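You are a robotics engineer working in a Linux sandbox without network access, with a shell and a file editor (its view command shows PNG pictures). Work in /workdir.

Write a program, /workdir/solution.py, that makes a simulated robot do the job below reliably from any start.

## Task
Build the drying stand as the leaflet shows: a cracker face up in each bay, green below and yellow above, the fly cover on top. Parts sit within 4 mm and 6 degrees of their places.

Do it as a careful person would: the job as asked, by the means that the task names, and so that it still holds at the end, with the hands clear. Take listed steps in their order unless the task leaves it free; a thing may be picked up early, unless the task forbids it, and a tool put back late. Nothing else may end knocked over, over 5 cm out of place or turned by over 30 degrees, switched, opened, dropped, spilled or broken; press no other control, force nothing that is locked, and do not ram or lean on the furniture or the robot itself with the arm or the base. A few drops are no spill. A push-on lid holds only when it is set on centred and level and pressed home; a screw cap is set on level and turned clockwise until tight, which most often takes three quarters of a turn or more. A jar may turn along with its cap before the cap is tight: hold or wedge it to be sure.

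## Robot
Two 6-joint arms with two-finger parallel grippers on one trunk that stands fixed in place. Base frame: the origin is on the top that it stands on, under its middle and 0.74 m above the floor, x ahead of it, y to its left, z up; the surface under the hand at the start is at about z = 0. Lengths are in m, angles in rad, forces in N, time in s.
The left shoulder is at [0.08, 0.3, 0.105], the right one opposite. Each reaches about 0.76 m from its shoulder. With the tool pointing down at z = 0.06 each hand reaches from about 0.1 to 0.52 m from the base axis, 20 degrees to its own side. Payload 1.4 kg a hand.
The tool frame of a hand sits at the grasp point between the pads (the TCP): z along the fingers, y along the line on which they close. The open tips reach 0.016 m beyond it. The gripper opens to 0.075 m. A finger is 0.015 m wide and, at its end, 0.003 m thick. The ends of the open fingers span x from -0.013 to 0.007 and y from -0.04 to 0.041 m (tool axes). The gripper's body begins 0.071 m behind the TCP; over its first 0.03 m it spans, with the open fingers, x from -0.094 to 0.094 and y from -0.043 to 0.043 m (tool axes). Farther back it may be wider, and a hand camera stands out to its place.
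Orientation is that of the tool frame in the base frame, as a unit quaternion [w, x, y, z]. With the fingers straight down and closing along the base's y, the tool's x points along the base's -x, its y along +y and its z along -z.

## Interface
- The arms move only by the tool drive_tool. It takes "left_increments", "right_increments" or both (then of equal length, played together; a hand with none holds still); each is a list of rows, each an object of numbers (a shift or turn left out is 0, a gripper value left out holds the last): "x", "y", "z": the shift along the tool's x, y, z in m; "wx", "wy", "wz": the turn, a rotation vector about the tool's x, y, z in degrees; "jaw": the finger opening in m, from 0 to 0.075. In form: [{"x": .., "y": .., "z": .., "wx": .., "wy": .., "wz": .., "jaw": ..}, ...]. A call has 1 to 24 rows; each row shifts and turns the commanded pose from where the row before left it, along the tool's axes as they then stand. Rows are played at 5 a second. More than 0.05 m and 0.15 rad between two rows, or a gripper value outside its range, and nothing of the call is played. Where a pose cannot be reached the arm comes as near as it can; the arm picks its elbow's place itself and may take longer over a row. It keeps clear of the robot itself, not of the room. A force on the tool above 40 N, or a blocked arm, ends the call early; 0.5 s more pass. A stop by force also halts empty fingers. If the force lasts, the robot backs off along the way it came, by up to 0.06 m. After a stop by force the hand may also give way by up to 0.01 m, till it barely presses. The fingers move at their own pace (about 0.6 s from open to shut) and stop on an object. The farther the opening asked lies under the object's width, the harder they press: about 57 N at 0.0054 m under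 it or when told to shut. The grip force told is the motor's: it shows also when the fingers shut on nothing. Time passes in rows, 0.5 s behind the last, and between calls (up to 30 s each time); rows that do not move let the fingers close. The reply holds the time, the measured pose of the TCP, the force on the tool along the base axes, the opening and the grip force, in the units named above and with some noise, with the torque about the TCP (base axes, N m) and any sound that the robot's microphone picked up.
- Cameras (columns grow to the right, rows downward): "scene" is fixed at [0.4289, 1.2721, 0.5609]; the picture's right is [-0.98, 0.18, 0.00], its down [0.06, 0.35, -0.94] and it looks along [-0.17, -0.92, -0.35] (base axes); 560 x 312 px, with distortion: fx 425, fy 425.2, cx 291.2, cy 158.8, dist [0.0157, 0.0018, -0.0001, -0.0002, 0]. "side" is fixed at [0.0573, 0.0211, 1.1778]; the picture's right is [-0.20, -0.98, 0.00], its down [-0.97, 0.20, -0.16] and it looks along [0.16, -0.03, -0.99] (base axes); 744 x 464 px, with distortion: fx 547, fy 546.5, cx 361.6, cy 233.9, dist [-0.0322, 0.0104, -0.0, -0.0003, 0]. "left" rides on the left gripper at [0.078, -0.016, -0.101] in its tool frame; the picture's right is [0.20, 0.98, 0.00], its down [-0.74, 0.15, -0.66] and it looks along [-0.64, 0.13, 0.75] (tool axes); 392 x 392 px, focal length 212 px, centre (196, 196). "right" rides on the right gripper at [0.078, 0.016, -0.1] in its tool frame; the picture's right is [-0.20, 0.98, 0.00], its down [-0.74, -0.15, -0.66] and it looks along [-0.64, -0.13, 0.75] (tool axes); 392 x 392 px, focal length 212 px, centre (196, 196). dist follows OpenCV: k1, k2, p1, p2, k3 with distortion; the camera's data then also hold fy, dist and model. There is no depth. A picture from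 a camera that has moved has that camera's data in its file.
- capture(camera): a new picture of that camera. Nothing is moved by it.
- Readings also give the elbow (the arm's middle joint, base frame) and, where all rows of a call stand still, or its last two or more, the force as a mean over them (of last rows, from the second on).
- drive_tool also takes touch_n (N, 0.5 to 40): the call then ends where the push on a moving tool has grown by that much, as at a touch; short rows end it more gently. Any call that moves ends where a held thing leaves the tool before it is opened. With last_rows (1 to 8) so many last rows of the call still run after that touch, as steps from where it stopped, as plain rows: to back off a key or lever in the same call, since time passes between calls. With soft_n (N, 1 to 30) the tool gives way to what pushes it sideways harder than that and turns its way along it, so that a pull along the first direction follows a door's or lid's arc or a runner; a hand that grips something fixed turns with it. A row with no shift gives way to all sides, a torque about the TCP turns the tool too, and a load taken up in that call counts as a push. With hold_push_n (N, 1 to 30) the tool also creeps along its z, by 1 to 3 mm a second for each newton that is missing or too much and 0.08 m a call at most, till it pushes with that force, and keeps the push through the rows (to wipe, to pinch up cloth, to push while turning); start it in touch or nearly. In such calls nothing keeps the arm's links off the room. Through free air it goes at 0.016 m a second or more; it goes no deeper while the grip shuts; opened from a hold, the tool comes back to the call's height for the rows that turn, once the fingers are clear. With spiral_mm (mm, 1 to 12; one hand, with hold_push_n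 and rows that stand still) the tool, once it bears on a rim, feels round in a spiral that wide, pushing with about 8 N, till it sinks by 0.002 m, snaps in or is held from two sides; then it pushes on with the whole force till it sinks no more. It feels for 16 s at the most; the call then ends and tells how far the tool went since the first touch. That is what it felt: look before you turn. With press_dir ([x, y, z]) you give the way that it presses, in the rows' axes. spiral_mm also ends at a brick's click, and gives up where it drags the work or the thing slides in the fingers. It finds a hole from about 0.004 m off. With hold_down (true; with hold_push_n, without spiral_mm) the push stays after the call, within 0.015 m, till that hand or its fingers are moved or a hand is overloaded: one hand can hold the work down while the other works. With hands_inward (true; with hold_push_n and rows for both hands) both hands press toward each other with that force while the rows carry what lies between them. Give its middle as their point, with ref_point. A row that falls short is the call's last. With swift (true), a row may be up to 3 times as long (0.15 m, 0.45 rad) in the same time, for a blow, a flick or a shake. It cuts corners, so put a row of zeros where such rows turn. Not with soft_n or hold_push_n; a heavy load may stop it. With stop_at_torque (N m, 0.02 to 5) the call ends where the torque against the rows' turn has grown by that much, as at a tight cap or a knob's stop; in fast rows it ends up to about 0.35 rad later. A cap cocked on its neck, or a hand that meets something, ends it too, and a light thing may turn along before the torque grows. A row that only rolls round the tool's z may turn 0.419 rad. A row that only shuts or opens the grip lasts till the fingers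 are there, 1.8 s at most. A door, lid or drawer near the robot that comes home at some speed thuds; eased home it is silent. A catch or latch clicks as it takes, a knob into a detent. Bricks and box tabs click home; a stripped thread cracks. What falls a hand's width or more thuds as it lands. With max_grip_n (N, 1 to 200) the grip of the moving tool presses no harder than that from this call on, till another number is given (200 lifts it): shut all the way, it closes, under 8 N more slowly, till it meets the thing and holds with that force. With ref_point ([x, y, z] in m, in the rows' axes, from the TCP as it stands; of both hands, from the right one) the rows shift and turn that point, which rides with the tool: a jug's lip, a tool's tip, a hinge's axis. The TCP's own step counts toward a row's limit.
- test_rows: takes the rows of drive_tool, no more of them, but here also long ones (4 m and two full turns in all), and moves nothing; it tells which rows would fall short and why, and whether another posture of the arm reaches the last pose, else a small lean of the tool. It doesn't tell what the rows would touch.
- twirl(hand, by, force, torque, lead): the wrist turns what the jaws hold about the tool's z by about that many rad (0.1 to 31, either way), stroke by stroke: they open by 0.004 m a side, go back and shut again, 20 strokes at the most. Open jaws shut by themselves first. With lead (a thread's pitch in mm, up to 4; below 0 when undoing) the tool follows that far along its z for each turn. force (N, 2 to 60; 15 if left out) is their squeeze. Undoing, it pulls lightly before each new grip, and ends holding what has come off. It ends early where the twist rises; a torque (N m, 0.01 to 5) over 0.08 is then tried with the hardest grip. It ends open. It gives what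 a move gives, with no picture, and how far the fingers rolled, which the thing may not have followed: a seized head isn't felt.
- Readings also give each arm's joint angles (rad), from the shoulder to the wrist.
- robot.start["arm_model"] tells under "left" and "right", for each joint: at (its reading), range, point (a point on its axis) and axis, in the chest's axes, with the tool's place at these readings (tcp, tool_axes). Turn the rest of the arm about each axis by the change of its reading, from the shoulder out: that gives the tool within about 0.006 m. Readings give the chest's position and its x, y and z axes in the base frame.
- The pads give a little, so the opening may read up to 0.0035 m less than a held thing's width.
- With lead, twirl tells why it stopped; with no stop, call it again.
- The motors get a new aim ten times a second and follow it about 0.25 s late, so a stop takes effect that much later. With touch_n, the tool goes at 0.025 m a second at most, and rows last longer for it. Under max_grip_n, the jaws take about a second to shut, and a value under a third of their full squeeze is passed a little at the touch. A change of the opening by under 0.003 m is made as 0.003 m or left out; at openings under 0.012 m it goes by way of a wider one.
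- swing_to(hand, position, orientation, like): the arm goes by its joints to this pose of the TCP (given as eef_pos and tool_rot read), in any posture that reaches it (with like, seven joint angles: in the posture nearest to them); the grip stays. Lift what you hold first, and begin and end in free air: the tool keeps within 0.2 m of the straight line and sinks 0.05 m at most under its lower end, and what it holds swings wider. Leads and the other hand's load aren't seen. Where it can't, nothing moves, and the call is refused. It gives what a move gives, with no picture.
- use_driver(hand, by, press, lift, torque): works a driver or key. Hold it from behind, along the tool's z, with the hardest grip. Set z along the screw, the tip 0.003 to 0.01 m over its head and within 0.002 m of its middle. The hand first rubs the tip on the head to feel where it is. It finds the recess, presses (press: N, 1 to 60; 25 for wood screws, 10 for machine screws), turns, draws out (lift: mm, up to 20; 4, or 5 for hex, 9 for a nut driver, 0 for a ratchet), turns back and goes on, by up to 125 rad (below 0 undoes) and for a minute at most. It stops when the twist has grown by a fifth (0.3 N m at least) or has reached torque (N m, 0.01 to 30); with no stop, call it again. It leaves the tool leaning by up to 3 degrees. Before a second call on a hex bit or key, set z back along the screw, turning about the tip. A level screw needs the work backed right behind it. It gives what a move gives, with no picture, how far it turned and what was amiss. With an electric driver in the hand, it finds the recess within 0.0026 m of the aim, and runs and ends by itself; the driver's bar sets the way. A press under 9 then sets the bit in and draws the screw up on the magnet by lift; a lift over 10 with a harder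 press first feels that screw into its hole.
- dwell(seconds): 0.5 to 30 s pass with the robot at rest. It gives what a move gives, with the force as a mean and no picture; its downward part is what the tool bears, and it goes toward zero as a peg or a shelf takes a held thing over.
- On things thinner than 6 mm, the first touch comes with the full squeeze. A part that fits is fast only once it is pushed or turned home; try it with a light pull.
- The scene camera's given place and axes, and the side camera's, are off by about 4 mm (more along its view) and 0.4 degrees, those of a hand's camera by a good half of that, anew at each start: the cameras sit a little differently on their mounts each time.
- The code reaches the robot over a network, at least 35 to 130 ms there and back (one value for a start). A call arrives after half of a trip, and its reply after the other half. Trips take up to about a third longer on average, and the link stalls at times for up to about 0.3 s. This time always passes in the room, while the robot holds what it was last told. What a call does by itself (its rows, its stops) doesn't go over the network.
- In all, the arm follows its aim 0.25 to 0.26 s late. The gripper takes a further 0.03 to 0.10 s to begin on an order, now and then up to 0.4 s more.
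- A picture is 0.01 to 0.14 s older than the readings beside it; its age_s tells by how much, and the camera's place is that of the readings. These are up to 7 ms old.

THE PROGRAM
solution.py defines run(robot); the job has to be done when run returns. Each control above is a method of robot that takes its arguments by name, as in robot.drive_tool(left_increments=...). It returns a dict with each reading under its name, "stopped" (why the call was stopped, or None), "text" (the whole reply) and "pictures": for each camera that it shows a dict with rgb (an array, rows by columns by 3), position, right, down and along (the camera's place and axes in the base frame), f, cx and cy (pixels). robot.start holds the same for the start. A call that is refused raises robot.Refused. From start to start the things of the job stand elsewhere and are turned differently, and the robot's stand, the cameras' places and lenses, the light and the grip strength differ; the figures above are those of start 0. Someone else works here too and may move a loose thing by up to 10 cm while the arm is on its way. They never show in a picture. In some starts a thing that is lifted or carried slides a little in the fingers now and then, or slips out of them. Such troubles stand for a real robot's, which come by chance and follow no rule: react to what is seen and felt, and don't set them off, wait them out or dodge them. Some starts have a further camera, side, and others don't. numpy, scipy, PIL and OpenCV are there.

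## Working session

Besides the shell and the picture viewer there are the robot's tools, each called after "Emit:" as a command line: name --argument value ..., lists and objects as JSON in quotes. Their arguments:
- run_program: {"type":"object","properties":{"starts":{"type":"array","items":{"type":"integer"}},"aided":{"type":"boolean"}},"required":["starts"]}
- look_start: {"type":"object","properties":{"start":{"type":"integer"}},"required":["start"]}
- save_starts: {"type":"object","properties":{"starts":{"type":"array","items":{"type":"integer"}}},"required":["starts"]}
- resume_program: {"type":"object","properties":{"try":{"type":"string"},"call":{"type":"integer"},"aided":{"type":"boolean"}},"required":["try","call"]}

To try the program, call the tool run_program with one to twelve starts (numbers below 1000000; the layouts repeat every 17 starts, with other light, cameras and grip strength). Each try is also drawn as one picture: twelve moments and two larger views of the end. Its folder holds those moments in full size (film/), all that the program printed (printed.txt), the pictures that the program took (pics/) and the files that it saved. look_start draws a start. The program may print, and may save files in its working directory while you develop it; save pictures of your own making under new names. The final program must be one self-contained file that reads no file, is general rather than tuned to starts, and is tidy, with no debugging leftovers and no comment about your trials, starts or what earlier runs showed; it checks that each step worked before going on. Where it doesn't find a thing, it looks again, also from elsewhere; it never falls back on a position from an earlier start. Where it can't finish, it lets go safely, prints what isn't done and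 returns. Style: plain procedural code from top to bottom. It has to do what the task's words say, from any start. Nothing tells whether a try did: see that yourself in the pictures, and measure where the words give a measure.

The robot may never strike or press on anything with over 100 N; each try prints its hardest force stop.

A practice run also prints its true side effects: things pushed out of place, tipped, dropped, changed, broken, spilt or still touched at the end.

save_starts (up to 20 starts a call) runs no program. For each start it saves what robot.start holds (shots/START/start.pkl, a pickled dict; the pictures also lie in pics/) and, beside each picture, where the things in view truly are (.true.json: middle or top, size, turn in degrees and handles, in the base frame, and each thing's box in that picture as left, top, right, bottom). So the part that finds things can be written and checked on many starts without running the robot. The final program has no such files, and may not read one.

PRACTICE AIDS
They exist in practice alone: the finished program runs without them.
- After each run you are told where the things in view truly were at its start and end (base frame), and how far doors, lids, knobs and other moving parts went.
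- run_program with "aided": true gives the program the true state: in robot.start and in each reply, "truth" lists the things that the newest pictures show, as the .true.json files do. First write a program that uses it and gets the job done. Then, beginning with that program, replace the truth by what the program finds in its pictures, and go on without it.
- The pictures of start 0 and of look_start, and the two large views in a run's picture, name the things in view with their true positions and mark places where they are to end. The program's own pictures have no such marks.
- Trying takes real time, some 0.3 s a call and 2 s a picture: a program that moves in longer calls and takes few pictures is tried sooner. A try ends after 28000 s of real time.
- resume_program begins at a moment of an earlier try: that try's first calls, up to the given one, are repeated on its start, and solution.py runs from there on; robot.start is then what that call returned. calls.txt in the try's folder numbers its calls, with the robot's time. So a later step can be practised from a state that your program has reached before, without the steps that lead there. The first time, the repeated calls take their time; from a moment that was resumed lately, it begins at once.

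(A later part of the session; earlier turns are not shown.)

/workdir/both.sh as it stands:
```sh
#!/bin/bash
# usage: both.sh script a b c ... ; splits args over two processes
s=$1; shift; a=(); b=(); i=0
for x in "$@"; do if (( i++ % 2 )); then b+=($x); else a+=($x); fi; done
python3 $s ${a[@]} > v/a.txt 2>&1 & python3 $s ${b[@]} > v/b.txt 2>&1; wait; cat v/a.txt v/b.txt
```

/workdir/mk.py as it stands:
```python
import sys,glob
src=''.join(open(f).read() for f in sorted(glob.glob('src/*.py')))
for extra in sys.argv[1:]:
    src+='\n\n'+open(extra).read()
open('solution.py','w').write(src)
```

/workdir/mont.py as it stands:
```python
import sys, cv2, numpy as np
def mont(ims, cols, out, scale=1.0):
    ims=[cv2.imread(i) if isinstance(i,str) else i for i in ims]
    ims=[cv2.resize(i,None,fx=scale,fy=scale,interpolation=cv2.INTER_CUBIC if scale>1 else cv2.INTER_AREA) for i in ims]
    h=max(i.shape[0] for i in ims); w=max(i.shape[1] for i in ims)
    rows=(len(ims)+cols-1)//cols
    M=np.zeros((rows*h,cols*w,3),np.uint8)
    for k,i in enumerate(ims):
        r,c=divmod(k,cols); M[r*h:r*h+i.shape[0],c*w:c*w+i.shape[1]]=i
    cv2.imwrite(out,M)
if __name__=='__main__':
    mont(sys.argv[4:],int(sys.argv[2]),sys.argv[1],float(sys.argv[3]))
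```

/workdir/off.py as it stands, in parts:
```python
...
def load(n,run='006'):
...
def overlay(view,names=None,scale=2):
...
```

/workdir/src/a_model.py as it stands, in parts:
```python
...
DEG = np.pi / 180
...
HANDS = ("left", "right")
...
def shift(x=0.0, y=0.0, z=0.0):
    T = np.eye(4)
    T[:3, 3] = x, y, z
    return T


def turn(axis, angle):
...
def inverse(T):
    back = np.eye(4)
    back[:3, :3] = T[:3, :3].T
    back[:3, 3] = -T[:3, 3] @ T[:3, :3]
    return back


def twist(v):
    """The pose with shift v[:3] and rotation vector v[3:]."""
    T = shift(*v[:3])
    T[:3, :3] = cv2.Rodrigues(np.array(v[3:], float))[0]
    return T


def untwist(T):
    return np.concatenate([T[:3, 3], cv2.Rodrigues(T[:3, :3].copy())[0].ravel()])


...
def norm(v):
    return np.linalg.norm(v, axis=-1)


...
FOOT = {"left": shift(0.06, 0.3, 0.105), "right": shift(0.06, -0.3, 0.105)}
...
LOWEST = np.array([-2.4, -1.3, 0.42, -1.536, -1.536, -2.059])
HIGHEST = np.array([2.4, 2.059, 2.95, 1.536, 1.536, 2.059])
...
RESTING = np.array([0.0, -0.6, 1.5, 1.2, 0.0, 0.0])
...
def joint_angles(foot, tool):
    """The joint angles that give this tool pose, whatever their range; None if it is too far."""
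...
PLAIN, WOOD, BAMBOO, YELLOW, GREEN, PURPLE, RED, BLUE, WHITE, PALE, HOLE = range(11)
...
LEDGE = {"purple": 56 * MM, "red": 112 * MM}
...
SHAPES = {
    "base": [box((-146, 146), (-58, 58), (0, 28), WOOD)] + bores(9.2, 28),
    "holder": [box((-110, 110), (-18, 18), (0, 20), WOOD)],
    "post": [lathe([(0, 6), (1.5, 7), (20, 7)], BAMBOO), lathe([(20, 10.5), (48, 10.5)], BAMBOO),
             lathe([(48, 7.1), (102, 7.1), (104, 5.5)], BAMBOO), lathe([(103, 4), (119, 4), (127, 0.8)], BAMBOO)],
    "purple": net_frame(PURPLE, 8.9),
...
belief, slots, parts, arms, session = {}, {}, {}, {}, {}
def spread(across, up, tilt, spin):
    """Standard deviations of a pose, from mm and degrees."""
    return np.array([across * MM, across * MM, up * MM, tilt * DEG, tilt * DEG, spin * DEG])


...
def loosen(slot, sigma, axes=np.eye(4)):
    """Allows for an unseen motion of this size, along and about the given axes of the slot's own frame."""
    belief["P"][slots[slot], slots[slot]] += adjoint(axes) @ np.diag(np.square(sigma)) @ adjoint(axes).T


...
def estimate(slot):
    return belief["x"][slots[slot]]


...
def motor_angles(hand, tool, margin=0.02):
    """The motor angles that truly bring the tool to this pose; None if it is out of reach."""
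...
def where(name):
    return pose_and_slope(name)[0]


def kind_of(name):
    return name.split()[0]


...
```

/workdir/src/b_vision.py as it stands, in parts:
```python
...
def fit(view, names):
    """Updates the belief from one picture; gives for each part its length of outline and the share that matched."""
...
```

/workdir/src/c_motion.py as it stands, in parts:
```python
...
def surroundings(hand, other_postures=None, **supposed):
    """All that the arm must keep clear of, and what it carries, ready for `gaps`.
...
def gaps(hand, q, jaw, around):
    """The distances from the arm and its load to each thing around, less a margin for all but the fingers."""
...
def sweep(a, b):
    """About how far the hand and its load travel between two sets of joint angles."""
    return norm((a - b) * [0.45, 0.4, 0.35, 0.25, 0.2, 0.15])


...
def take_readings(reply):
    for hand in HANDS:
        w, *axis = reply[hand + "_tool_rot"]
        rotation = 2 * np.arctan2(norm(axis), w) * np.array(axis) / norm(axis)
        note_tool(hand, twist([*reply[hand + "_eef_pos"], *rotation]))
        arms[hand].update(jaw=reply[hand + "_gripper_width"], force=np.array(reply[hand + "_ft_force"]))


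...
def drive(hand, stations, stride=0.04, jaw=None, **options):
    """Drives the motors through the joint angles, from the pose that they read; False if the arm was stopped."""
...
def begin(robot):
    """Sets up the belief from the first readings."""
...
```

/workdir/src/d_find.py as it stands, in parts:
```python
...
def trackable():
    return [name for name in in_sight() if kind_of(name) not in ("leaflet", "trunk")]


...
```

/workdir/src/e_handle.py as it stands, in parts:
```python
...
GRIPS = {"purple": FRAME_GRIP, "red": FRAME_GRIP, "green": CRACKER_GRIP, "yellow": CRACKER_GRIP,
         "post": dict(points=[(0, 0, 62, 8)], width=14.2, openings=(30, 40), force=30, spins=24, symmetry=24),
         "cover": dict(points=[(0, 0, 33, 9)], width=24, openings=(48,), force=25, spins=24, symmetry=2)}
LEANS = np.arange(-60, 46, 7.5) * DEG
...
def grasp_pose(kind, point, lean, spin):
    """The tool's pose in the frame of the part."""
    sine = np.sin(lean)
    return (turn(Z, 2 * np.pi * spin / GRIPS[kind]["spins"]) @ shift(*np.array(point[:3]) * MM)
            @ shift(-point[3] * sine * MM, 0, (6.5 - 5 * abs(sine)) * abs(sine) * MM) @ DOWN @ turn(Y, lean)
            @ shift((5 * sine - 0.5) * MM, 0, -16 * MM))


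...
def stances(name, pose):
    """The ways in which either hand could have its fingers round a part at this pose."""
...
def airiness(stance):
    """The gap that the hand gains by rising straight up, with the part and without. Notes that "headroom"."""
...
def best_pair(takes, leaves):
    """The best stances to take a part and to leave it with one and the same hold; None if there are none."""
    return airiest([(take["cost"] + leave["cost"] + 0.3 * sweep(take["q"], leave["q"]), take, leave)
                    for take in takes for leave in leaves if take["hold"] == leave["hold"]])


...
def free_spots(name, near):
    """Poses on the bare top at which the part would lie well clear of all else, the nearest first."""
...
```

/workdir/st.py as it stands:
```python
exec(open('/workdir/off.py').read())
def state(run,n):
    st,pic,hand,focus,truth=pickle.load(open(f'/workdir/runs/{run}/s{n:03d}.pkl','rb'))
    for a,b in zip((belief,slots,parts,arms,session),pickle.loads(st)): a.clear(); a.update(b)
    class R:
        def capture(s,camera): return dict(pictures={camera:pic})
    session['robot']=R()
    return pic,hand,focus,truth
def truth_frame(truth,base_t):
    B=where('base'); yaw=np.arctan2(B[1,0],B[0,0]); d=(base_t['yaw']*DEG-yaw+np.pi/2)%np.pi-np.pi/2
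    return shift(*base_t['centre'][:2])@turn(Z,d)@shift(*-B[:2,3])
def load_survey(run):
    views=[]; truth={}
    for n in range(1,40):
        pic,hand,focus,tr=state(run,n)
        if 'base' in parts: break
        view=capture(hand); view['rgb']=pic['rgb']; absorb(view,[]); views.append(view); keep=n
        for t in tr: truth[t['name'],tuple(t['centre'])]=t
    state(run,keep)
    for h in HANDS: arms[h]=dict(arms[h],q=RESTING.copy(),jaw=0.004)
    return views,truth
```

```bash
cd /workdir && cat > t33.py <<'E'
exec(open('st.py').read())
for run in sys.argv[1:]:
    last=None
    for f in sorted(_g.glob(f'runs/{run}/s*.pkl'))[14:]:
        n=int(f[-7:-4]); pic,hand,focus,truth=state(run,n); q=arms[hand]['q']
        if q[2]>0.8 or (last is not None and sweep(q,last)<0.03): continue
        last=q.copy(); t0=arms[hand]['tool'].copy()
        view=capture(hand); q=arms[hand]['q']; d=untwist(inverse(t0)@arms[hand]['tool'])
        loosen('camera '+hand,spread(8,8,1.5,1.5))
        names=[m for m in trackable() if parts[m]['on'] not in HANDS]
        C0=where('camera '+hand)
        for k in range(2):
            v=fit(view,names); loosen('camera '+hand,spread(3,3,0.5,0.5))
        C=where('camera '+hand); R=turn(Z,-q[0])[:3,:3]; L=np.array(list(v.values()))
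        print(run[-2:],n,hand[0],_q:=np.round(q,2),'moved',np.round(R@(C[:3,3]-C0[:3,3])*1e3,1),np.round(R@C0[:3,:3]@untwist(inverse(C0)@C)[3:]/DEG,1),'%d/%.2f'%(L[:,0].sum(),L[:,0]@L[:,1]/L[:,0].sum()),'creep %.1f'%(norm(d[:3])*1e3))
E
./both.sh t33.py $(ls runs | grep ^012) | sort -k6,6n | cut -c1-150 | head -70
```

```text
                                                                                                                                                      
    print(run[-2:],n,hand[0],_q:=np.round(q,2),'moved',np.round(R@(C[:3,3]-C0[:3,3])*1e3,1),np.round(R@C0[:3,:3]@untwist(inverse(C0)@C)[3:]/DEG,1),'%d
  File "/workdir/t33.py", line 15, in <module>
IndexError: too many indices for array: array is 1-dimensional, but 2 were indexed
Traceback (most recent call last):
37 258 r [0.76 1.02 0.5  1.19 0.35 0.67] moved [-2.5 -1.1 -1.5] [ 0.1 -1.   0.1] 218/0.80 creep 0.8
36 162 l [-1.14  0.91  0.53  1.26 -0.15 -0.33] moved [-0.1  0.7  0.2] [ 0.  -0.   0.1] 564/0.91 creep 0.6
30 96 l [-1.09  0.98  0.55  1.44 -0.22 -1.14] moved [-1.7  1.2  0.2] [-0.  -0.1 -0.1] 248/0.96 creep 0.4
35 269 l [-0.61  0.95  0.55  1.25  0.36  0.65] moved [ 0.8 -0.3 -0.9] [-0.2 -0.  -0.1] 157/0.96 creep 0.8
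36 150 l [-1.15  0.91  0.56  1.23 -0.16 -0.34] moved [-0.1 -0.2  0.1] [-0.   0.3  0.1] 465/0.92 creep 0.4
39 76 l [-0.78  1.06  0.56  0.99  1.02 -0.75] moved [ -6.    0.8 -10.4] [-0.   2.6 -0.1] 513/0.89 creep 4.1
30 92 l [-1.1   0.97  0.57  1.43 -0.2  -1.14] moved [-2.3  0.9  1.2] [-0.2  0.2 -0.2] 505/0.94 creep 0.6
37 179 l [-1.04  0.87  0.57  1.24 -0.07 -0.22] moved [-0.4  0.2 -0.2] [ 0. -0.  0.] 601/0.92 creep 0.3
35 213 l [-1.    0.74  0.59  1.32 -0.06 -0.15] moved [0.6 0.4 0.9] [-0.3  0.2  0.2] 277/0.96 creep 0.6
35 265 l [-0.62  0.91  0.62  1.2   0.36  0.64] moved [ 2.  -0.9 -1.6] [-0.2  0.1 -0.2] 260/0.95 creep 0.7
32 125 l [-0.81  0.77  0.63  1.43  0.4  -0.97] moved [ 1.1 -0.   0.8] [-0.  -0.1  0. ] 804/0.97 creep 0.5
44 254 r [ 1.23  0.63  0.71  1.39  0.36 -1.57] moved [-0.4 -1.1  0.4] [ 0.1 -0.2 -0. ] 807/0.88 creep 0.7
32 161 r [1.04 0.94 0.65 1.08 0.1  0.26] moved [ 3.9  1.2 -2.7] [-0.4  0.3 -0.6] 227/0.92 creep 1.0
35 215 l [-1.    0.7   0.66  1.28 -0.07 -0.15] moved [0.4 0.3 0.5] [-0.1  0.2  0.2] 280/0.95 creep 0.4
41 107 l [-1.37  0.91  0.66  1.38 -0.2  -0.97] moved [ 0.3 -1.   0.5] [ 0.2 -0.   0. ] 503/0.92 creep 0.2
44 186 r [ 1.03  0.66  0.77  1.06 -0.31 -0.35] moved [ 1.4 -1.5 -2. ] [0.5 0.  0.1] 218/0.95 creep 0.4
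44 242 r [ 0.83  0.67  0.76  1.01 -0.64  0.5 ] moved [ 0.4 -0.2 -0.1] [ 0.  -0.1 -0. ] 481/0.90 creep 0.4
32 195 l [-0.92  0.79  0.68  1.48  0.19  0.66] moved [ 1.6 -0.6  0.4] [ 0.1  0.  -0.2] 781/0.79 creep 0.5
36 154 l [-1.14  0.86  0.69  1.15 -0.16 -0.34] moved [0.5 0.3 0.4] [-0.1  0.1  0. ] 466/0.92 creep 0.3
30 198 r [ 0.94  0.71  0.68  1.32 -0.35 -0.54] moved [ 3.5  1.8 -3.4] [ 0.1 -0.  -0.3] 106/0.83 creep 0.7
32 165 r [1.03 0.89 0.71 1.05 0.09 0.26] moved [-0.1 -0.   1.8] [ 0.   0.3 -0.1] 113/0.93 creep 0.9
30 93 l [-1.1   0.94  0.74  1.31 -0.22 -1.14] moved [ 0.8 -0.3  0. ] [-0.1  0.1 -0.1] 429/0.93 creep 0.4
37 259 r [0.77 0.95 0.74 1.03 0.36 0.67] moved [ 0.3 -2.9 -1.9] [ 0.4 -0.   0.1] 217/0.84 creep 0.7
30 210 r [ 0.94  0.75  0.56  1.38 -0.36 -0.54] moved [ 1.5 -1.5 -1.2] [ 0.4 -0.1  0.1] 414/0.89 creep 0.9
35 266 l [-0.61  0.9   0.75  1.09  0.36  0.65] moved [ 1.4 -0.8 -0.3] [-0.2  0.2 -0.3] 218/0.94 creep 0.6
36 33 l [-1.34  0.62  0.75  1.43  0.11  0.23] moved [ 0.2 -0.4 -0.8] [ 0.4 -0.  -0.1] 392/0.93 creep 0.8
23 184 l [-0.9   0.75  0.76  1.45  0.19  0.66] moved [ 0.3 -0.2  0. ] [-0.1  0.  -0.1] 601/0.86 creep 0.9
37 199 l [-0.93  0.75  0.76  1.41  0.18  0.66] moved [ 0.3 -0.7 -0.3] [-0.1 -0.1 -0.2] 810/0.87 creep 0.6
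35 144 l [-0.08  0.9   0.77  1.15 -0.2  -0.52] moved [-0.   2.1 -1.7] [-0.7  0.3 -0.3] 83/0.96 creep 0.7
36 256 l [-0.77  0.65  0.77  1.34  0.57 -1.29] moved [ 0.4 -0.6 -0.9] [0.2 0.  0.1] 780/0.90 creep 0.3
36 158 l [-1.14  0.85  0.78  1.08 -0.15 -0.34] moved [ 0.1 -0.2  0.5] [-0.1  0.1 -0. ] 419/0.91 creep 0.5
44 178 r [ 0.82  0.79  0.57  1.39 -0.34  1.15] moved [ 0.1 -1.5 -1.1] [-0.   0.2  0.1] 906/0.94 creep 3.5
35 279 l [-0.81  0.5   0.8   1.4   0.3   0.47] moved [ 4.  -1.5 -0.1] [ 0.1  0.5 -0.2] 138/0.96 creep 0.3
30 196 r [ 0.94  0.86  0.36  1.51 -0.35 -0.54] moved [ 3.   2.6 -1.1] [ 0.2  0.1 -0.6] 103/0.84 creep 1.0
39 238 r [ 0.64  0.91  0.69  1.25 -0.39 -1.11] moved [ 0.5 -0.7  0.1] [ 0.1  0.1 -0.1] 200/0.88 creep 0.5
44 166 r [ 0.68  0.92  0.59  1.28 -0.86 -0.03] moved [-0.7  0.5 -0.5] [ 0.1 -0.  -0.2] 554/0.82 creep 0.5
30 76 r [ 0.68  0.93  0.75  1.39 -0.98  1.64] moved [ 0.1 -0.7 -0.1] [ 0.  0. -0.] 647/0.96 creep 0.6
34 150 r [ 1.29  0.93  0.72  1.19 -0.54 -0.96] moved [ 0.4  1.9 -0.2] [-0.9  0.1 -0.2] 127/0.89 creep 0.5
39 234 r [ 0.64  0.93  0.68  1.26 -0.38 -1.11] moved [-0.3 -1.8 -0.1] [ 0.2  0.1 -0.3] 268/0.84 creep 0.5
39 235 r [ 0.64  0.93  0.78  1.17 -0.38 -1.11] moved [-0.1 -0.1 -0.5] [ 0.1  0.2 -0.1] 271/0.81 creep 0.4
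34 151 r [ 1.29  0.94  0.79  1.11 -0.53 -0.97] moved [-0.2 -0.2 -0.4] [ 0.1 -0.1  0.1] 128/0.88 creep 1.0
44 259 r [ 0.59  0.96  0.66  1.07 -0.86 -1.01] moved [-1.8  1.7  0.8] [-0.2 -0.2 -0.2] 422/0.71 creep 0.4
34 154 r [ 1.29  0.97  0.62  1.26 -0.54 -0.97] moved [ 1.4  0.1 -1.2] [ 0.3 -0.1 -0.2] 67/0.86 creep 0.7
```

```bash
cd /workdir && cat > e5.py <<'E'
def run(robot):
    import pickle
    def show(r,tag):
        w,*axis=r['left_tool_rot']; T=twist([*r['left_eef_pos'],*(2*np.arctan2(norm(axis),w)*np.array(axis)/norm(axis))])
        print(tag,r['t'],np.round(r['left_eef_pos'],4),r['left_joint angles'],np.round(joint_angles(FOOT['left'],T),3),r['left_elbow'],r['left_ft_force'])
    show(robot.start,'start'); print(robot.start['text'][:600])
    for k in range(3): show(robot.dwell(seconds=1),'dwell')
E
python3 mk.py e5.py
```

```text
(no output)
```

Emit:
resume_program --try "012_start39" --call 201 --aided true

```text
start 39: the program ran to its end; ended at 319 s after 3 calls; force stops 0; side effects: dry post is still touched; picture: runs/013_start39/film.png
truly, at the start (base frame, m): drying stand base middle [0.34, -0.156, 0.014], turned -91.0 degrees; bamboo post middle [0.243, -0.061, 0.069], turned -92.0 degrees; bamboo post middle [0.242, -0.116, 0.069], turned -92.0 degrees; bamboo post middle [0.24, -0.171, 0.069], turned -92.0 degrees; bamboo post middle [0.238, -0.226, 0.069], turned -92.0 degrees; purple net frame middle [0.308, -0.399, 0.008], turned 11.0 degrees; small green cracker middle [0.118, -0.093, 0.006], turned 43.0 degrees; small green cracker middle [0.371, 0.181, 0.014], turned -23.0 degrees; small green cracker middle [0.48, 0.217, 0.014], turned 115.0 degrees; red net frame middle [0.395, -0.553, 0.008], turned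 2.0 degrees; small yellow cracker middle [0.121, 0.064, 0.006], turned 68.0 degrees; small yellow cracker middle [0.332, 0.091, 0.014], turned -129.0 degrees; small yellow cracker middle [0.466, 0.035, 0.011], turned -150.0 degrees; white fly cover middle [0.482, -0.161, 0.026], turned -88.0 degrees; pink cracker sleeve middle [0.411, 0.293, 0.063], turned -90.0 degrees; green cracker sleeve middle [0.411, 0.375, 0.063], turned -90.0 degrees
truly, at the end (base frame, m): drying stand base middle [0.34, -0.156, 0.014], turned -91.0 degrees; bamboo post middle [0.372, -0.026, 0.072], turned -61.0 degrees; bamboo post middle [0.314, -0.025, 0.072], turned -76.0 degrees; bamboo post middle [0.308, -0.285, 0.136], turned -121.0 degrees; bamboo post middle [0.366, -0.288, 0.072], turned -121.0 degrees; purple net frame middle [0.308, -0.399, 0.008], turned 11.0 degrees; small green cracker middle [0.118, -0.093, 0.006], turned 43.0 degrees; small green cracker middle [0.371, 0.181, 0.014], turned -23.0 degrees; small green cracker middle [0.48, 0.217, 0.014], turned 115.0 degrees; red net frame middle [0.395, -0.553, 0.008], turned 2.0 degrees; small yellow cracker middle [0.121, 0.064, 0.006], turned 68.0 degrees; small yellow cracker middle [0.332, 0.091, 0.014], turned -129.0 degrees; small yellow cracker middle [0.466, 0.035, 0.011], turned -150.0 degrees; white fly cover middle [0.482, -0.161, 0.026], turned -88.0 degrees; post holder middle [0.241, -0.143, 0.01], turned -92.0 degrees; stand leaflet middle [0.645, -0.153, 0.133], turned -90.0 degrees
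start 313.6 [ 0.3318 -0.1907  0.1519] [0.78, 1.059, 0.0, 0.553, 0.993, 0.545, 0.745] [-0.78   1.054  0.562  0.987  1.025 -0.745] [0.2382, 0.1241, 0.234] [2.4, -2.0, -0.6]
t: 313.6
left_eef_pos: [0.3318, -0.1907, 0.1519]
left_tool_rot: [-0.159, 0.145, 0.838, -0.502]
left_ft_force: [2.4, -2.0, -0.6]
left_ft_torque: [0.06, -0.09, 0.05]
left_gripper_width: 0.0404
left_finger_force: 0.1
left_joint angles: [0.78, 1.059, 0.0, 0.553, 0.993, 0.545, 0.745]
left_elbow: [0.2382, 0.1241, 0.234]
right_eef_pos: [0.3079, -0.2877, 0.1508]
right_tool_rot: [-0.082, 0.789, 0.602, 0.095]
right_ft_force: [-1.1, 0.4, -1.3]
right_ft_torque: [-0.01, 0.02, -0.03]
right_gripper_width: 0.013
right_finger_force: 25.8
right_joint angles: [-0.295, -0.122, 0.0, 1.902, 1.384, 1.319, 1.541]
rig
dwell 315.2 [ 0.3317 -0.1908  0.1598] [0.78, 1.058, 0.0, 0.525, 1.011, 0.546, 0.745] [-0.78   1.06   0.523  1.011  1.027 -0.745] [0.238, 0.1239, 0.235] [-1.9, 1.6, -1.2]
dwell 316.9 [ 0.3317 -0.1908  0.1598] [0.78, 1.058, 0.0, 0.525, 1.011, 0.545, 0.745] [-0.78   1.06   0.523  1.011  1.027 -0.745] [0.238, 0.1239, 0.235] [-1.7, 0.9, -0.8]
dwell 318.5 [ 0.3317 -0.1909  0.1598] [0.78, 1.058, 0.0, 0.525, 1.011, 0.545, 0.745] [-0.78   1.06   0.521  1.011  1.027 -0.745] [0.238, 0.1239, 0.235] [-1.0, 0.7, -0.1]
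```

```bash
cd /workdir && cat > e5.py <<'E'
def run(robot):
    import pickle
    begin(robot) if 'left' in robot.start.get('pictures',{}) else None
    session['robot']=robot
    for h in HANDS: arms[h]=dict(q=np.zeros(6),slack=0.0,posture=0)
    take_readings(robot.dwell(seconds=1))
    q0=arms['left']['q'].copy(); out=[]
    for d in ([0,0,0,0,0,0],[0,-0.1,0.15,-0.05,0,0],[0,-0.2,0.35,-0.15,0,0],[0,-0.35,0.6,-0.25,0,0],[0,-0.1,0.15,-0.05,0,0],[0,-0.05,0,0,0,0],[0,-0.2,0,0.2,0,0],[0,-0.2,0,0.2,-0.4,0],[0,-0.2,0,0.2,-0.4,0.7]):
        if any(d): drive('left',[q0+d])
        r=robot.dwell(seconds=1); take_readings(r)
        out.append((robot.capture(camera='left')['pictures']['left'],dict(arms)))
    pickle.dump(out,open('out.pkl','wb'))
E
python3 mk.py e5.py
```

```text
(no output)
```

Emit:
resume_program --try "012_start39" --call 201 --aided true

```text
start 39: the program ran to its end; ended at 343 s after 27 calls; force stops 0; side effects: dry post is still touched; picture: runs/014_start39/film.png
truly, at the start (base frame, m): drying stand base middle [0.34, -0.156, 0.014], turned -91.0 degrees; bamboo post middle [0.243, -0.061, 0.069], turned -92.0 degrees; bamboo post middle [0.242, -0.116, 0.069], turned -92.0 degrees; bamboo post middle [0.24, -0.171, 0.069], turned -92.0 degrees; bamboo post middle [0.238, -0.226, 0.069], turned -92.0 degrees; purple net frame middle [0.308, -0.399, 0.008], turned 11.0 degrees; small green cracker middle [0.118, -0.093, 0.006], turned 43.0 degrees; small green cracker middle [0.371, 0.181, 0.014], turned -23.0 degrees; small green cracker middle [0.48, 0.217, 0.014], turned 115.0 degrees; red net frame middle [0.395, -0.553, 0.008], turned 2.0 degrees; small yellow cracker middle [0.121, 0.064, 0.006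], turned 68.0 degrees; small yellow cracker middle [0.332, 0.091, 0.014], turned -129.0 degrees; small yellow cracker middle [0.466, 0.035, 0.011], turned -150.0 degrees; white fly cover middle [0.482, -0.161, 0.026], turned -88.0 degrees; pink cracker sleeve middle [0.411, 0.293, 0.063], turned -90.0 degrees; green cracker sleeve middle [0.411, 0.375, 0.063], turned -90.0 degrees
truly, at the end (base frame, m): drying stand base middle [0.34, -0.156, 0.014], turned -91.0 degrees; bamboo post middle [0.372, -0.026, 0.072], turned -61.0 degrees; bamboo post middle [0.314, -0.025, 0.072], turned -76.0 degrees; bamboo post middle [0.309, -0.286, 0.136], turned -121.0 degrees; bamboo post middle [0.366, -0.288, 0.072], turned -121.0 degrees; purple net frame middle [0.308, -0.399, 0.008], turned 11.0 degrees; small green cracker middle [0.118, -0.093, 0.006], turned 43.0 degrees; small green cracker middle [0.371, 0.181, 0.014], turned -23.0 degrees; small green cracker middle [0.48, 0.217, 0.014], turned 115.0 degrees; red net frame middle [0.395, -0.553, 0.008], turned 2.0 degrees; small yellow cracker middle [0.121, 0.064, 0.006], turned 68.0 degrees; small yellow cracker middle [0.332, 0.091, 0.014], turned -129.0 degrees; small yellow cracker middle [0.466, 0.035, 0.011], turned -150.0 degrees; white fly cover middle [0.482, -0.161, 0.026], turned -88.0 degrees; post holder middle [0.241, -0.143, 0.01], turned -92.0 degrees; stand leaflet middle [0.645, -0.153, 0.133], turned -90.0 degrees
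```

```bash
cd /workdir && cat > t34.py <<'E'
exec(open('st.py').read())
out=pickle.load(open('runs/014_start39/out.pkl','rb')); ims=[]
for pic,a in out:
    state('012_start39',76); arms.update(a); hand='left'
    class R:
        def capture(s,camera): return dict(pictures={camera:pic})
    session['robot']=R(); view=capture(hand); view['rgb']=pic['rgb']; q=arms[hand]['q']
    loosen('camera '+hand,spread(8,8,1.5,1.5))
    names=[m for m in trackable() if parts[m]['on'] not in HANDS]
    C0=where('camera '+hand)
    for k in range(2):
        v=fit(view,names); loosen('camera '+hand,spread(3,3,0.5,0.5))
    C=where('camera '+hand); R_=turn(Z,-q[0])[:3,:3]; L=np.array(list(v.values()))
    print(np.round(q,2),'moved',np.round(R_@(C[:3,3]-C0[:3,3])*1e3,1),np.round(R_@C0[:3,:3]@untwist(inverse(C0)@C)[3:]/DEG,1),'%d/%.2f'%(L[:,0].sum(),L[:,0]@L[:,1]/L[:,0].sum()))
    ims.append(overlay(view))
cv2.imwrite('v/a.png',np.hstack([ims[0],ims[3]]))
print(np.sqrt(np.diag(belief['P'])[slots['left foot']])*1e3,estimate('left foot')*1e3,estimate('right foot')*1e3)
E
python3 t34.py
```

```text
[-0.78  1.06  0.51  1.01  1.02 -0.75] moved [-8.6  0.5 -2.4] [ 0.   0.1 -0.1] 495/0.96
[-0.78  0.98  0.65  0.98  1.02 -0.75] moved [-3.8  0.8 -1.4] [-0.   0.2 -0.2] 485/0.95
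[-0.78  0.85  0.88  0.85  1.03 -0.75] moved [-1.1  0.5 -0.2] [-0.   0.1 -0.2] 468/0.96
[-0.78  0.72  1.12  0.77  1.03 -0.75] moved [-0.7  0.1 -0.6] [-0.   0.  -0.2] 440/0.93
[-0.78  0.93  0.72  0.93  1.03 -0.74] moved [-2.3  0.3 -0.4] [-0.   0.1 -0.2] 486/0.95
[-0.78  1.    0.54  0.99  1.02 -0.75] moved [-6.4  0.1 -2.2] [ 0.   0.1 -0.2] 511/0.91
[-0.78  0.9   0.46  1.24  1.02 -0.75] moved [-7.7  1.2 -5.3] [-0.1  0.1 -0.1] 471/0.87
[-0.78  0.89  0.44  1.26  0.63 -0.74] moved [-7.9 -0.3 -4. ] [ 0.   0.1 -0.1] 602/0.94
[-0.78  0.83  0.59  1.17  0.62 -0.05] moved [-1.9  0.6 -2. ] [-0.2  0.2 -0.2] 544/0.91
[1.038 0.966 0.607 1.11  1.08  0.   ] [  4.149  -1.102  -5.263   2.32  -16.904   0.   ] [ -6.089   1.009  -2.232   0.34  -21.855   0.   ]
```

```bash
cd /workdir && cat > t35.py <<'E'
exec(open('st.py').read())
from collections import Counter
state(sys.argv[1],int(sys.argv[2])); name=sys.argv[3]
for h in HANDS: arms[h]=dict(arms[h],q=RESTING.copy())
goal=where('base')@shift(z=LEDGE[name]); grip=GRIPS[name]
labels=[m for m in parts for p in SHAPES[kind_of(m)] if p['colour']!=HOLE]+['other','self','clutter','body']
for tag,pose in (('take',where(name)),('leave',goal)):
  print(tag,[(s['hand'][0],s['hold'][1][1],round(s['hold'][2]/DEG),round(s['cost'],1),round(airiness(s)*1e3)) for s in stances(name,pose)])
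  for hand in HANDS:
    around=surroundings(hand,[RESTING],**{name:pose})
    for point,spin in product(grip['points'],range(2)):
      row=''
      for lean in LEANS:
        grasp=grasp_pose(name,point,lean,spin); q=motor_angles(hand,pose@grasp,-1)
        if q is None: row+=' far'; continue
        m=np.minimum(q-LOWEST,HIGHEST-q)
        if m.min()<0.08: row+=' j%d:%.2f'%(m.argmin(),m.min()); continue
        g=gaps(hand,q,0.026,around); row+=' [%s%.0f]'%(labels[g.argmin()][:4],g.min()*1e3)
      print(hand[0],point[1],spin,row)
spots=free_spots(name,(where(name)[:3,3]+goal[:3,3])/2*[0.8,1,0]); own=stances(name,where(name)); leaves=stances(name,goal)
for spot in spots:
    h=stances(name,spot); print(spot[:2,3],round(np.degrees(np.arctan2(spot[1,0],spot[0,0]))),Counter(s['hand'] for s in h),bool(best_pair(own,h)),bool(best_pair(h,leaves)))
E
python3 t35.py 012_start25 91 purple | cut -c1-250
```

```text
take [('r', -42.25, -45, np.float64(2.0), 18), ('r', -42.25, -38, np.float64(1.3), 18), ('r', -42.25, -30, np.float64(1.2), 18), ('r', -42.25, -22, np.float64(1.1), 18), ('r', -42.25, -15, np.float64(1.1), 18), ('r', -42.25, -7, np.float64(1.1), 18),
l 42.25 0  [purp-21] [post-21] [post-22] [post-17] [post-15] [post-18] far far far far far far far far far
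l 42.25 1  far far far far far far far far far far far far far j2:0.07 [purp-16]
l -42.25 0  [tabl-18] j2:0.03 far far far far far far far far far far far far far
l -42.25 1  far far far far far far far far j5:-0.08 j5:-0.04 j5:-0.01 j5:0.01 j5:0.03 j5:0.03 j5:0.03
r 42.25 0  [post-20] [post-21] [post-22] [post-17] [post-15] [post-18] [post-15] [post-18] [post-13] [post-4] [post2] j3:-0.07 j3:-0.29 far far
r 42.25 1  far j5:-0.99 j5:-0.96 j5:-0.93 j5:-0.90 j5:-0.88 j5:-0.85 j5:-0.82 j5:-0.79 j5:-0.77 j5:-0.75 j5:-0.73 j5:-0.72 j5:-0.71 j5:-0.72
r -42.25 0  [purp-21] [purp-16] [purp2] [purp3] [purp3] [purp3] [purp3] [purp3] [purp2] [purp2] [purp2] j3:0.01 j3:-0.17 j3:-0.37 far
r -42.25 1  far j5:-0.88 j5:-0.83 j5:-0.78 j5:-0.73 j5:-0.68 j5:-0.63 j5:-0.58 j5:-0.54 j5:-0.51 j5:-0.47 j5:-0.45 j5:-0.43 j5:-0.43 j5:-0.44
leave [('l', 42.25, -15, np.float64(0.9), 18), ('l', 42.25, -7, np.float64(0.8), 10), ('l', 42.25, 0, np.float64(0.9), 3), ('l', -42.25, -22, np.float64(1.5), 18), ('l', -42.25, -15, np.float64(0.8), 18), ('l', -42.25, -7, np.float64(0.8), 18), ('l',
l 42.25 0  j3:-0.85 j5:-0.71 j5:-0.65 j5:-0.59 j5:-0.52 j5:-0.46 j5:-0.41 j5:-0.35 j5:-0.30 j5:-0.25 j5:-0.21 j5:-0.17 j5:-0.15 j5:-0.13 j5:-0.13
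l 42.25 1  [purp-21] [post-16] [post-19] [post-21] [post-18] [post-7] [purp3] [purp3] [purp2] [purp2] j3:-0.07 j3:-0.29 far far far
l -42.25 0  far far far j3:-0.46 j5:-0.37 j5:-0.30 j5:-0.24 j5:-0.18 j5:-0.13 j5:-0.09 j5:-0.05 j5:-0.01 j5:0.01 j5:0.02 j5:0.02
l -42.25 1  [purp-17] [purp-14] [post-5] [post-6] [post-3] [post2] [purp3] [purp3] [purp2] [purp2] [purp2] j3:-0.06 j3:-0.22 j3:-0.39 j3:-0.62
r 42.25 0  [purp-17] [purp-14] [post-5] [post-7] [post-3] [post2] [purp3] [purp3] j3:0.07 j3:-0.18 far far far far far
r 42.25 1  far far far far far far far j5:-0.23 j5:-0.19 j5:-0.15 j5:-0.13 j5:-0.11 j5:-0.10 j5:-0.10 j5:-0.12
r -42.25 0  [purp-21] [post-17] [post-19] [post-21] [post-18] [post-7] [purp3] j3:-0.09 far far far far far far far
r -42.25 1  far far far far far j5:-0.47 j5:-0.42 j5:-0.37 j5:-0.33 j5:-0.30 j5:-0.27 j5:-0.25 j5:-0.24 j5:-0.25 j5:-0.27
```

```bash
cd /workdir && awk '$1>=474 && $1<=484' runs/012_start30/log.txt | cut -c1-230; echo; awk '$1>=694 && $1<=706' runs/012_start35/log.txt | cut -c1-230; echo;  awk '$1>=686 && $1<=698' runs/012_start37/log.txt | cut -c1-230; echo; awk '$1>=755 && $1<=812' runs/012_start28/log.txt | grep -v travel | cut -c1-230
```

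```text
474 t739 << set_jaw r 26 -> 61.5/0N 26.3/0N cpu0.0
475 t742 << travel r(0.1,-0.4,2.4,0.8,-0.1,-0.1) -> True cpu0.0
476 t742 exam 188r red 210/0.90 d(-0.1,-0.2,0.0) r(0.0,0.0,0.0) truth[0.277, -0.298, 0.008] err(3.6,-0.7,0.0) tilt 0.0/0 yaw0.1
477 t744   glide r by (0.3,2.2,-23.1) err (0.3,-0.4,-0.7) (-0.07,-0.00,0.09) F (0,0,1) jaw 26.3 
478 t744 exam 189r red 196/0.87 d(-0.0,-0.2,0.0) r(0.0,0.0,-0.0) truth[0.277, -0.298, 0.008] err(3.6,-0.9,0.0) tilt 0.0/0 yaw0.0
479 t745   glide r by (-0.6,-0.1,-9.6) err (0.7,0.4,7.1) (0.01,0.01,0.38) F (1,-0,0) jaw 26.3 
480 t746   glide r by (-0.7,-0.4,-7.1) err (0.6,0.3,7.1) (0.01,0.01,0.38) F (0,-1,0) jaw 26.3 
481 t748   glide r by (0.0,0.0,12.0) err (-1.0,-0.3,-3.9) (-0.08,0.47,0.02) F (1,-0,-1) jaw 26.3 
482 t749   glide r by (0.0,0.0,15.8) err (0.2,-0.0,0.3) (0.02,-0.12,-0.08) F (-1,1,-0) jaw 26.3 
482 t749 << take red right lean-22 jaw26 room45 q(0.1,-0.4,2.5,0.6,-0.1,-0.1) wary1 -> False cpu0.3
482 t749 << plan_move  -> ('red right jaw26 room45 cost1.2 q(-0.3,-0.3,2.5,0.5,-0.3,-0.5)', False) cpu0.1
482 t749 >> take red right lean-30 jaw26 room45 q(-0.3,-0.3,2.5,0.5,-0.3,-0.5) wary1
483 t750 << set_jaw r 26 -> 61.5/0N 26.3/0N cpu0.0
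484 t752 << travel r(-0.3,-0.4,2.4,0.7,-0.3,-0.5) -> True cpu0.0

694 t989 << travel r(0.5,0.8,0.8,1.3,-0.3,-0.8) -> True cpu0.2
695 t989 exam 262r cover 104/0.94 d(0.4,0.7,0.0) r(0.0,0.0,0.2) truth[0.478, -0.04, 0.026] err(-0.4,2.2,0.0) tilt 0.0/0 yaw0.6
696 t991   glide r by (2.1,-0.9,-22.4) err (-0.4,1.2,-5.7) (-0.19,0.17,0.31) F (7,4,2) jaw 48.3 
697 t992   glide r by (0.4,-1.2,5.7) err (-1.1,0.8,-2.0) (-0.24,0.31,0.29) F (-0,-0,-1) jaw 48.3 
698 t992 exam 263r cover 99/0.93 d(-0.0,0.0,0.0) r(0.0,0.0,-0.0) truth[0.478, -0.04, 0.026] err(-0.5,2.2,0.0) tilt 0.0/0 yaw0.6
699 t993   glide r by (0.8,-1.0,-8.1) err (-0.3,0.3,2.1) (0.08,-0.22,-0.03) F (1,1,-0) jaw 48.3 
700 t993 exam 264r cover 97/0.91 d(-0.0,0.0,0.0) r(0.0,0.0,-0.0) truth[0.478, -0.04, 0.026] err(-0.5,2.3,0.0) tilt 0.0/0 yaw0.5
701 t994   glide r by (0.3,-0.8,-16.4) err (-0.6,-2.5,-1.0) (0.10,-0.18,-0.14) F (3,1,0) jaw 48.3 
702 t996   glide r by (0.6,2.5,1.0) err (2.9,-0.3,6.8) (0.31,-0.44,-0.36) F (-2,-0,-0) jaw 48.3 
703 t997   glide r by (0.0,0.0,12.0) err (0.5,0.4,-1.1) (-0.00,0.00,-0.01) F (-1,-1,-1) jaw 48.3 
704 t999   glide r by (0.0,0.0,27.3) err (-0.3,-0.2,1.3) (0.00,-0.14,-0.06) F (-3,-1,0) jaw 48.3 
704 t999 << take cover right lean-22 jaw48 room45 q(0.5,0.8,1.0,1.1,-0.3,-0.8) wary1 -> False cpu0.6
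704 t999 << plan_move  -> ('cover left jaw48 room45 cost0.7 q(-0.6,0.9,0.9,1.0,0.4,0.6)', False) cpu0.4
704 t999 >> take cover left lean-30 jaw48 room45 q(-0.6,0.9,0.9,1.0,0.4,0.6) wary1
705 t1001 << set_jaw l 48 -> 48.3/0N 48.3/0N cpu0.0
706 t1005 << travel r(0.0,-0.6,1.5,1.2,0.0,0.0) -> True cpu0.0

686 t993   glide r by (-4.4,0.9,-23.7) err (-1.6,0.5,-7.2) (-0.60,0.62,0.03) F (3,3,0) jaw 74.9 
687 t994   glide r by (1.6,-0.5,7.2) err (-1.7,0.9,1.1) (0.13,-0.06,0.12) F (3,2,0) jaw 74.9 
688 t994 exam 259r yellow 1 73/0.88 d(-0.1,-0.3,0.0) r(-0.0,-0.1,-0.0) truth[0.487, 0.053, 0.014] err(-1.8,1.9,0.1) tilt 0.6/0
689 t996   glide r by (1.5,-1.0,-10.6) err (-0.3,2.4,2.3) (0.46,-0.20,0.25) F (2,2,-0) jaw 74.9 
690 t997   glide r by (0.3,-2.4,-2.3) err (0.5,0.4,2.0) (-0.28,-0.32,-0.08) F (-6,-6,-1) jaw 74.9 
691 t997 exam 260r yellow 1 75/0.86 d(-0.0,-0.1,0.0) r(-0.0,-0.1,-0.0) truth[0.487, 0.053, 0.014] err(-1.8,1.8,0.1) tilt 0.7/0
692 t998   glide r by (-1.0,-0.2,-16.8) err (-0.4,-0.7,-2.3) (-0.25,0.10,-0.06) F (2,2,2) jaw 74.9 
693 t1000   glide r by (0.4,0.7,2.3) err (-0.8,-1.2,-2.3) (0.08,0.10,0.03) F (2,2,-0) jaw 74.9 
694 t1001   glide r by (0.8,1.2,2.3) err (-0.4,-0.9,-0.5) (0.08,0.10,-0.07) F (-5,-4,-2) jaw 74.9 
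695 t1002   glide r by (0.4,0.9,0.5) err (1.7,1.2,5.5) (0.56,-0.39,-0.08) F (-2,-2,-1) jaw 74.9 
696 t1003   glide r by (0.0,0.0,12.0) err (0.8,1.2,0.2) (0.03,0.00,0.03) F (-6,-6,-2) jaw 74.9 
697 t1005   glide r by (0.0,0.0,27.2) err (-1.0,0.0,0.7) (0.08,0.00,0.09) F (-5,-5,-2) jaw 74.9 
697 t1005 << take yellow 1 right lean-30 jaw75 room45 q(0.8,0.9,0.8,0.9,0.4,0.7) wary1 -> False cpu0.6
697 t1005 << plan_move  -> ('yellow 1 left jaw75 room45 cost1.4 q(-0.5,0.5,1.7,0.3,0.2,0.2)', False) cpu1.7
697 t1005 >> take yellow 1 left lean-38 jaw75 room45 q(-0.5,0.5,1.7,0.3,0.2,0.2) wary1
698 t1008 << set_jaw l 75 -> 74.5/0N 74.9/0N cpu0.0

755 t1055   glide l by (-0.8,-0.0,-0.4) err (0.8,0.0,0.4) (0.02,0.02,0.15) F (0,0,-2) jaw 23.0 
756 t1056   glide l by (-0.8,-0.0,-0.4) err (0.1,-0.5,1.0) (-0.00,-0.00,0.08) F (2,-1,-0) jaw 23.0 
758 t1056 exam 280r 281l cover 193/0.82 84/0.90 d(-0.1,1.0,-0.5) r(0.1,-0.2,0.1) truth[0.351, 0.037, 0.162] err(-0.7,3.2,-0.1) tilt 0.2/1 yaw0.2
759 t1060   glide l by (0.1,-0.4,-8.0) err (-1.0,-0.4,1.0) (-0.27,-0.08,-0.33) F (-2,1,-2) jaw 23.0 
760 t1061   glide l by (1.0,0.4,-1.0) err (-0.9,-0.4,1.0) (-0.26,-0.09,-0.22) F (-1,1,-1) jaw 23.0 
761 t1062   glide l by (0.9,0.4,-1.0) err (-0.6,-0.1,0.9) (-0.16,-0.14,-0.15) F (-0,-0,-1) jaw 23.0 
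762 t1063   glide l by (0.6,0.1,-0.9) err (-0.4,-0.4,0.8) (-0.25,-0.17,0.09) F (-1,1,-1) jaw 23.0 
764 t1063 exam 282r 283l cover 190/0.79 84/0.90 d(-0.6,-0.0,0.3) r(0.2,0.0,-0.1) truth[0.35, 0.036, 0.155] err(-0.6,3.1,0.0) tilt 0.2/1 yaw-0.0
765 t1066 << set_jaw l 48 -> 48.0/0N 26.2/0N cpu0.0
766 t1068   glide l by (0.0,0.0,12.0) err (1.6,-1.3,2.1) (-0.24,-0.37,0.14) F (-4,1,-3) jaw 48.0 
767 t1070   glide l by (0.0,0.0,32.0) err (-1.6,-0.0,-2.2) (-0.18,-0.02,-0.06) F (-1,1,-1) jaw 48.0 
769 t1070 exam 284r 285l cover 199/0.81 91/0.97 d(0.7,-3.9,0.8) r(0.2,-1.5,0.2) truth[0.35, 0.036, 0.154] err(-0.6,-0.9,0.2) tilt 1.5/0 yaw0.2 JUMP
769 t1070 << leave cover left on red (348,43,127) -> True cpu13.1
769 t1070 in_place cover (4.4,-0.3,0.8) (-0.4,2.7) doubt0 truth[0.35, 0.036, 0.154] err(-0.6,-0.9,0.2) tilt 1.5/0 yaw0.2 OFF
769 t1070 << plan_move  -> ('cover left jaw48 room45 cost0.7 q(-0.7,0.2,1.3,1.1,0.0,-0.0)', False) cpu0.3
769 t1070 >> take cover left lean-22 jaw48 room45 q(-0.7,0.2,1.3,1.1,0.0,-0.0) wary1
770 t1075 << set_jaw l 48 -> 48.0/0N 26.2/0N cpu0.0
773 t1082 exam 286l cover 161/0.81 d(-0.0,1.1,0.1) r(0.0,0.1,-0.0) truth[0.35, 0.036, 0.154] err(-0.6,0.2,0.3) tilt 1.4/0 yaw0.2
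774 t1084   glide l by (-1.8,-0.2,-19.0) err (1.0,0.4,0.3) (0.38,-0.18,0.17) F (2,-1,0) jaw 48.0 
775 t1084 exam 287l cover 169/0.75 d(-0.0,0.1,-0.1) r(-0.1,0.1,0.0) truth[0.35, 0.036, 0.154] err(-0.6,0.4,0.2) tilt 1.3/0 yaw0.2
776 t1086   glide l by (-0.3,-0.4,-10.5) err (0.2,-0.8,-0.9) (0.06,-0.05,-0.06) F (1,-0,1) jaw 48.0 
777 t1086 exam 288l cover 168/0.78 d(0.0,-0.0,-0.1) r(-0.1,0.1,-0.0) truth[0.35, 0.036, 0.154] err(-0.6,0.3,0.2) tilt 1.2/0 yaw0.2
778 t1087   glide l by (0.2,0.4,-13.0) err (-0.2,-1.5,0.2) (-0.27,-0.17,-0.17) F (1,-1,1) jaw 48.0 
779 t1088   glide l by (0.2,1.5,-0.2) err (-0.8,-0.7,-0.2) (-0.13,-0.11,-0.25) F (1,-1,1) jaw 48.0 
780 t1089   glide l by (0.8,0.7,0.2) err (-1.1,-0.3,0.7) (-0.08,0.02,-0.22) F (-2,1,-2) jaw 48.0 
781 t1090   glide l by (1.1,0.3,-0.7) err (0.7,-0.2,2.5) (-0.23,-0.16,0.11) F (-2,0,-1) jaw 48.0 
782 t1091   glide l by (-0.7,0.2,-2.5) err (0.5,-0.2,-0.2) (-0.11,0.06,0.06) F (0,-2,1) jaw 48.0 
783 t1091 exam 289l cover 165/0.73 d(0.0,-0.1,-0.1) r(-0.1,0.0,-0.0) truth[0.35, 0.036, 0.154] err(-0.6,0.2,0.1) tilt 1.2/0 yaw0.2
784 t1094 << set_jaw l 0 -> 22.7/22N 26.2/0N cpu0.0
785 t1095   glide l by (0.0,0.0,12.0) err (-1.4,1.8,-2.2) (0.38,0.36,0.04) F (-2,1,-2) jaw 22.7 
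786 t1098   glide l by (0.0,0.0,38.6) err (0.1,-1.0,0.1) (-0.15,-0.07,-0.05) F (-1,1,-3) jaw 22.7 
787 t1098 exam 290l cover 166/0.72 d(1.5,0.1,0.4) r(0.1,0.1,-0.0) truth[0.349, 0.038, 0.203] err(0.5,-0.9,-0.1) tilt 0.9/0 yaw0.2
787 t1098 << take cover left lean-22 jaw48 room45 q(-0.7,0.2,1.3,1.1,0.0,-0.0) wary1 -> True cpu1.6
787 t1098 >> leave cover left on red (348,43,127)
787 t1098 << leaving_stance  -> cover left jaw48 room45 cost0.7 q(-0.7,0.2,1.3,1.1,0.1,0.0) cpu0.0
789 t1105 << go_to_view right -> True cpu0.4
791 t1105 exam 291r 292l cover 152/0.92 166/0.62 d(-1.3,-0.1,0.6) r(-0.1,-0.3,-0.4) truth[0.351, 0.04, 0.198] err(-0.9,0.0,1.6) tilt 0.2/1 yaw-0.1
792 t1108   glide l by (0.5,-0.3,-30.1) err (1.2,-1.0,-2.6) (0.64,0.56,-0.07) F (1,-1,1) jaw 22.7 
793 t1110   glide l by (-1.2,1.0,2.6) err (-0.1,-0.1,-0.1) (-0.25,-0.08,-0.03) F (1,-2,-0) jaw 22.7 
795 t1110 exam 293r 294l cover 149/0.88 169/0.69 d(-0.4,0.3,-0.7) r(-0.0,0.2,-0.0) truth[0.351, 0.04, 0.168] err(-1.0,-0.1,0.7) tilt 0.5/2 yaw-0.0
796 t1112   glide l by (0.3,-0.3,-7.2) err (0.3,-0.2,0.3) (-0.31,0.15,-0.01) F (1,-1,-0) jaw 22.7 
798 t1112 exam 295r 296l cover 145/0.87 169/0.78 d(-0.2,0.2,-0.4) r(0.0,0.1,-0.1) truth[0.351, 0.04, 0.16] err(-0.5,-0.4,1.3) tilt 0.6/2 yaw-0.0
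799 t1115   glide l by (-0.2,-0.0,-7.3) err (1.2,0.9,2.0) (-0.20,-0.31,0.11) F (1,-1,0) jaw 22.7 
800 t1116   glide l by (-1.2,-0.9,-2.0) err (1.5,0.4,1.6) (-0.32,-0.38,-0.00) F (2,-1,2) jaw 22.7 
801 t1117   glide l by (-1.5,-0.4,-1.6) err (0.8,-0.1,1.4) (-0.19,-0.32,0.11) F (1,-1,2) jaw 22.7 
802 t1118   glide l by (-0.8,0.1,-1.4) err (0.6,-0.4,1.1) (-0.10,-0.48,0.03) F (1,0,1) jaw 22.7 
804 t1118 exam 297r 298l cover 135/0.90 168/0.78 d(0.4,0.1,0.4) r(-0.2,-0.2,0.1) truth[0.352, 0.04, 0.155] err(-0.6,-0.2,0.4) tilt 0.5/1 yaw0.2
805 t1121 << set_jaw l 48 -> 47.8/0N 26.2/0N cpu0.0
806 t1123   glide l by (0.0,0.0,12.0) err (-1.1,-0.7,-1.0) (0.09,0.20,-0.02) F (-2,2,-3) jaw 47.8 
807 t1125   glide l by (0.0,0.0,35.4) err (-1.3,0.1,1.2) (-0.00,0.04,-0.00) F (-2,1,-1) jaw 47.8 
809 t1125 exam 299r 300l cover 147/0.92 162/0.76 d(0.1,0.3,2.0) r(-0.1,-1.4,0.0) truth[0.352, 0.041, 0.154] err(-1.0,-1.0,1.4) tilt 1.4/0 yaw0.2
809 t1125 << leave cover left on red (348,43,127) -> True cpu8.9
809 t1125 in_place cover (-0.3,1.3,2.0) (0.2,2.7) doubt0 truth[0.352, 0.041, 0.154] err(-1.0,-1.0,1.4) tilt 1.4/0 yaw0.2 OFF
809 t1125 << plan_move  -> ('cover left jaw48 room45 cost0.7 q(-0.7,0.2,1.4,1.1,0.0,0.0)', False) cpu0.3
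809 t1125 >> take cover left lean-22 jaw48 room45 q(-0.7,0.2,1.4,1.1,0.0,0.0) wary1
810 t1128 << set_jaw l 48 -> 47.8/0N 26.2/0N cpu0.0
```

```bash
cd /workdir && d=runs/012_start28; python3 mont.py v/a.png 2 1 $d/o282.jpg $d/o283.jpg
```

```text
(no output)
```

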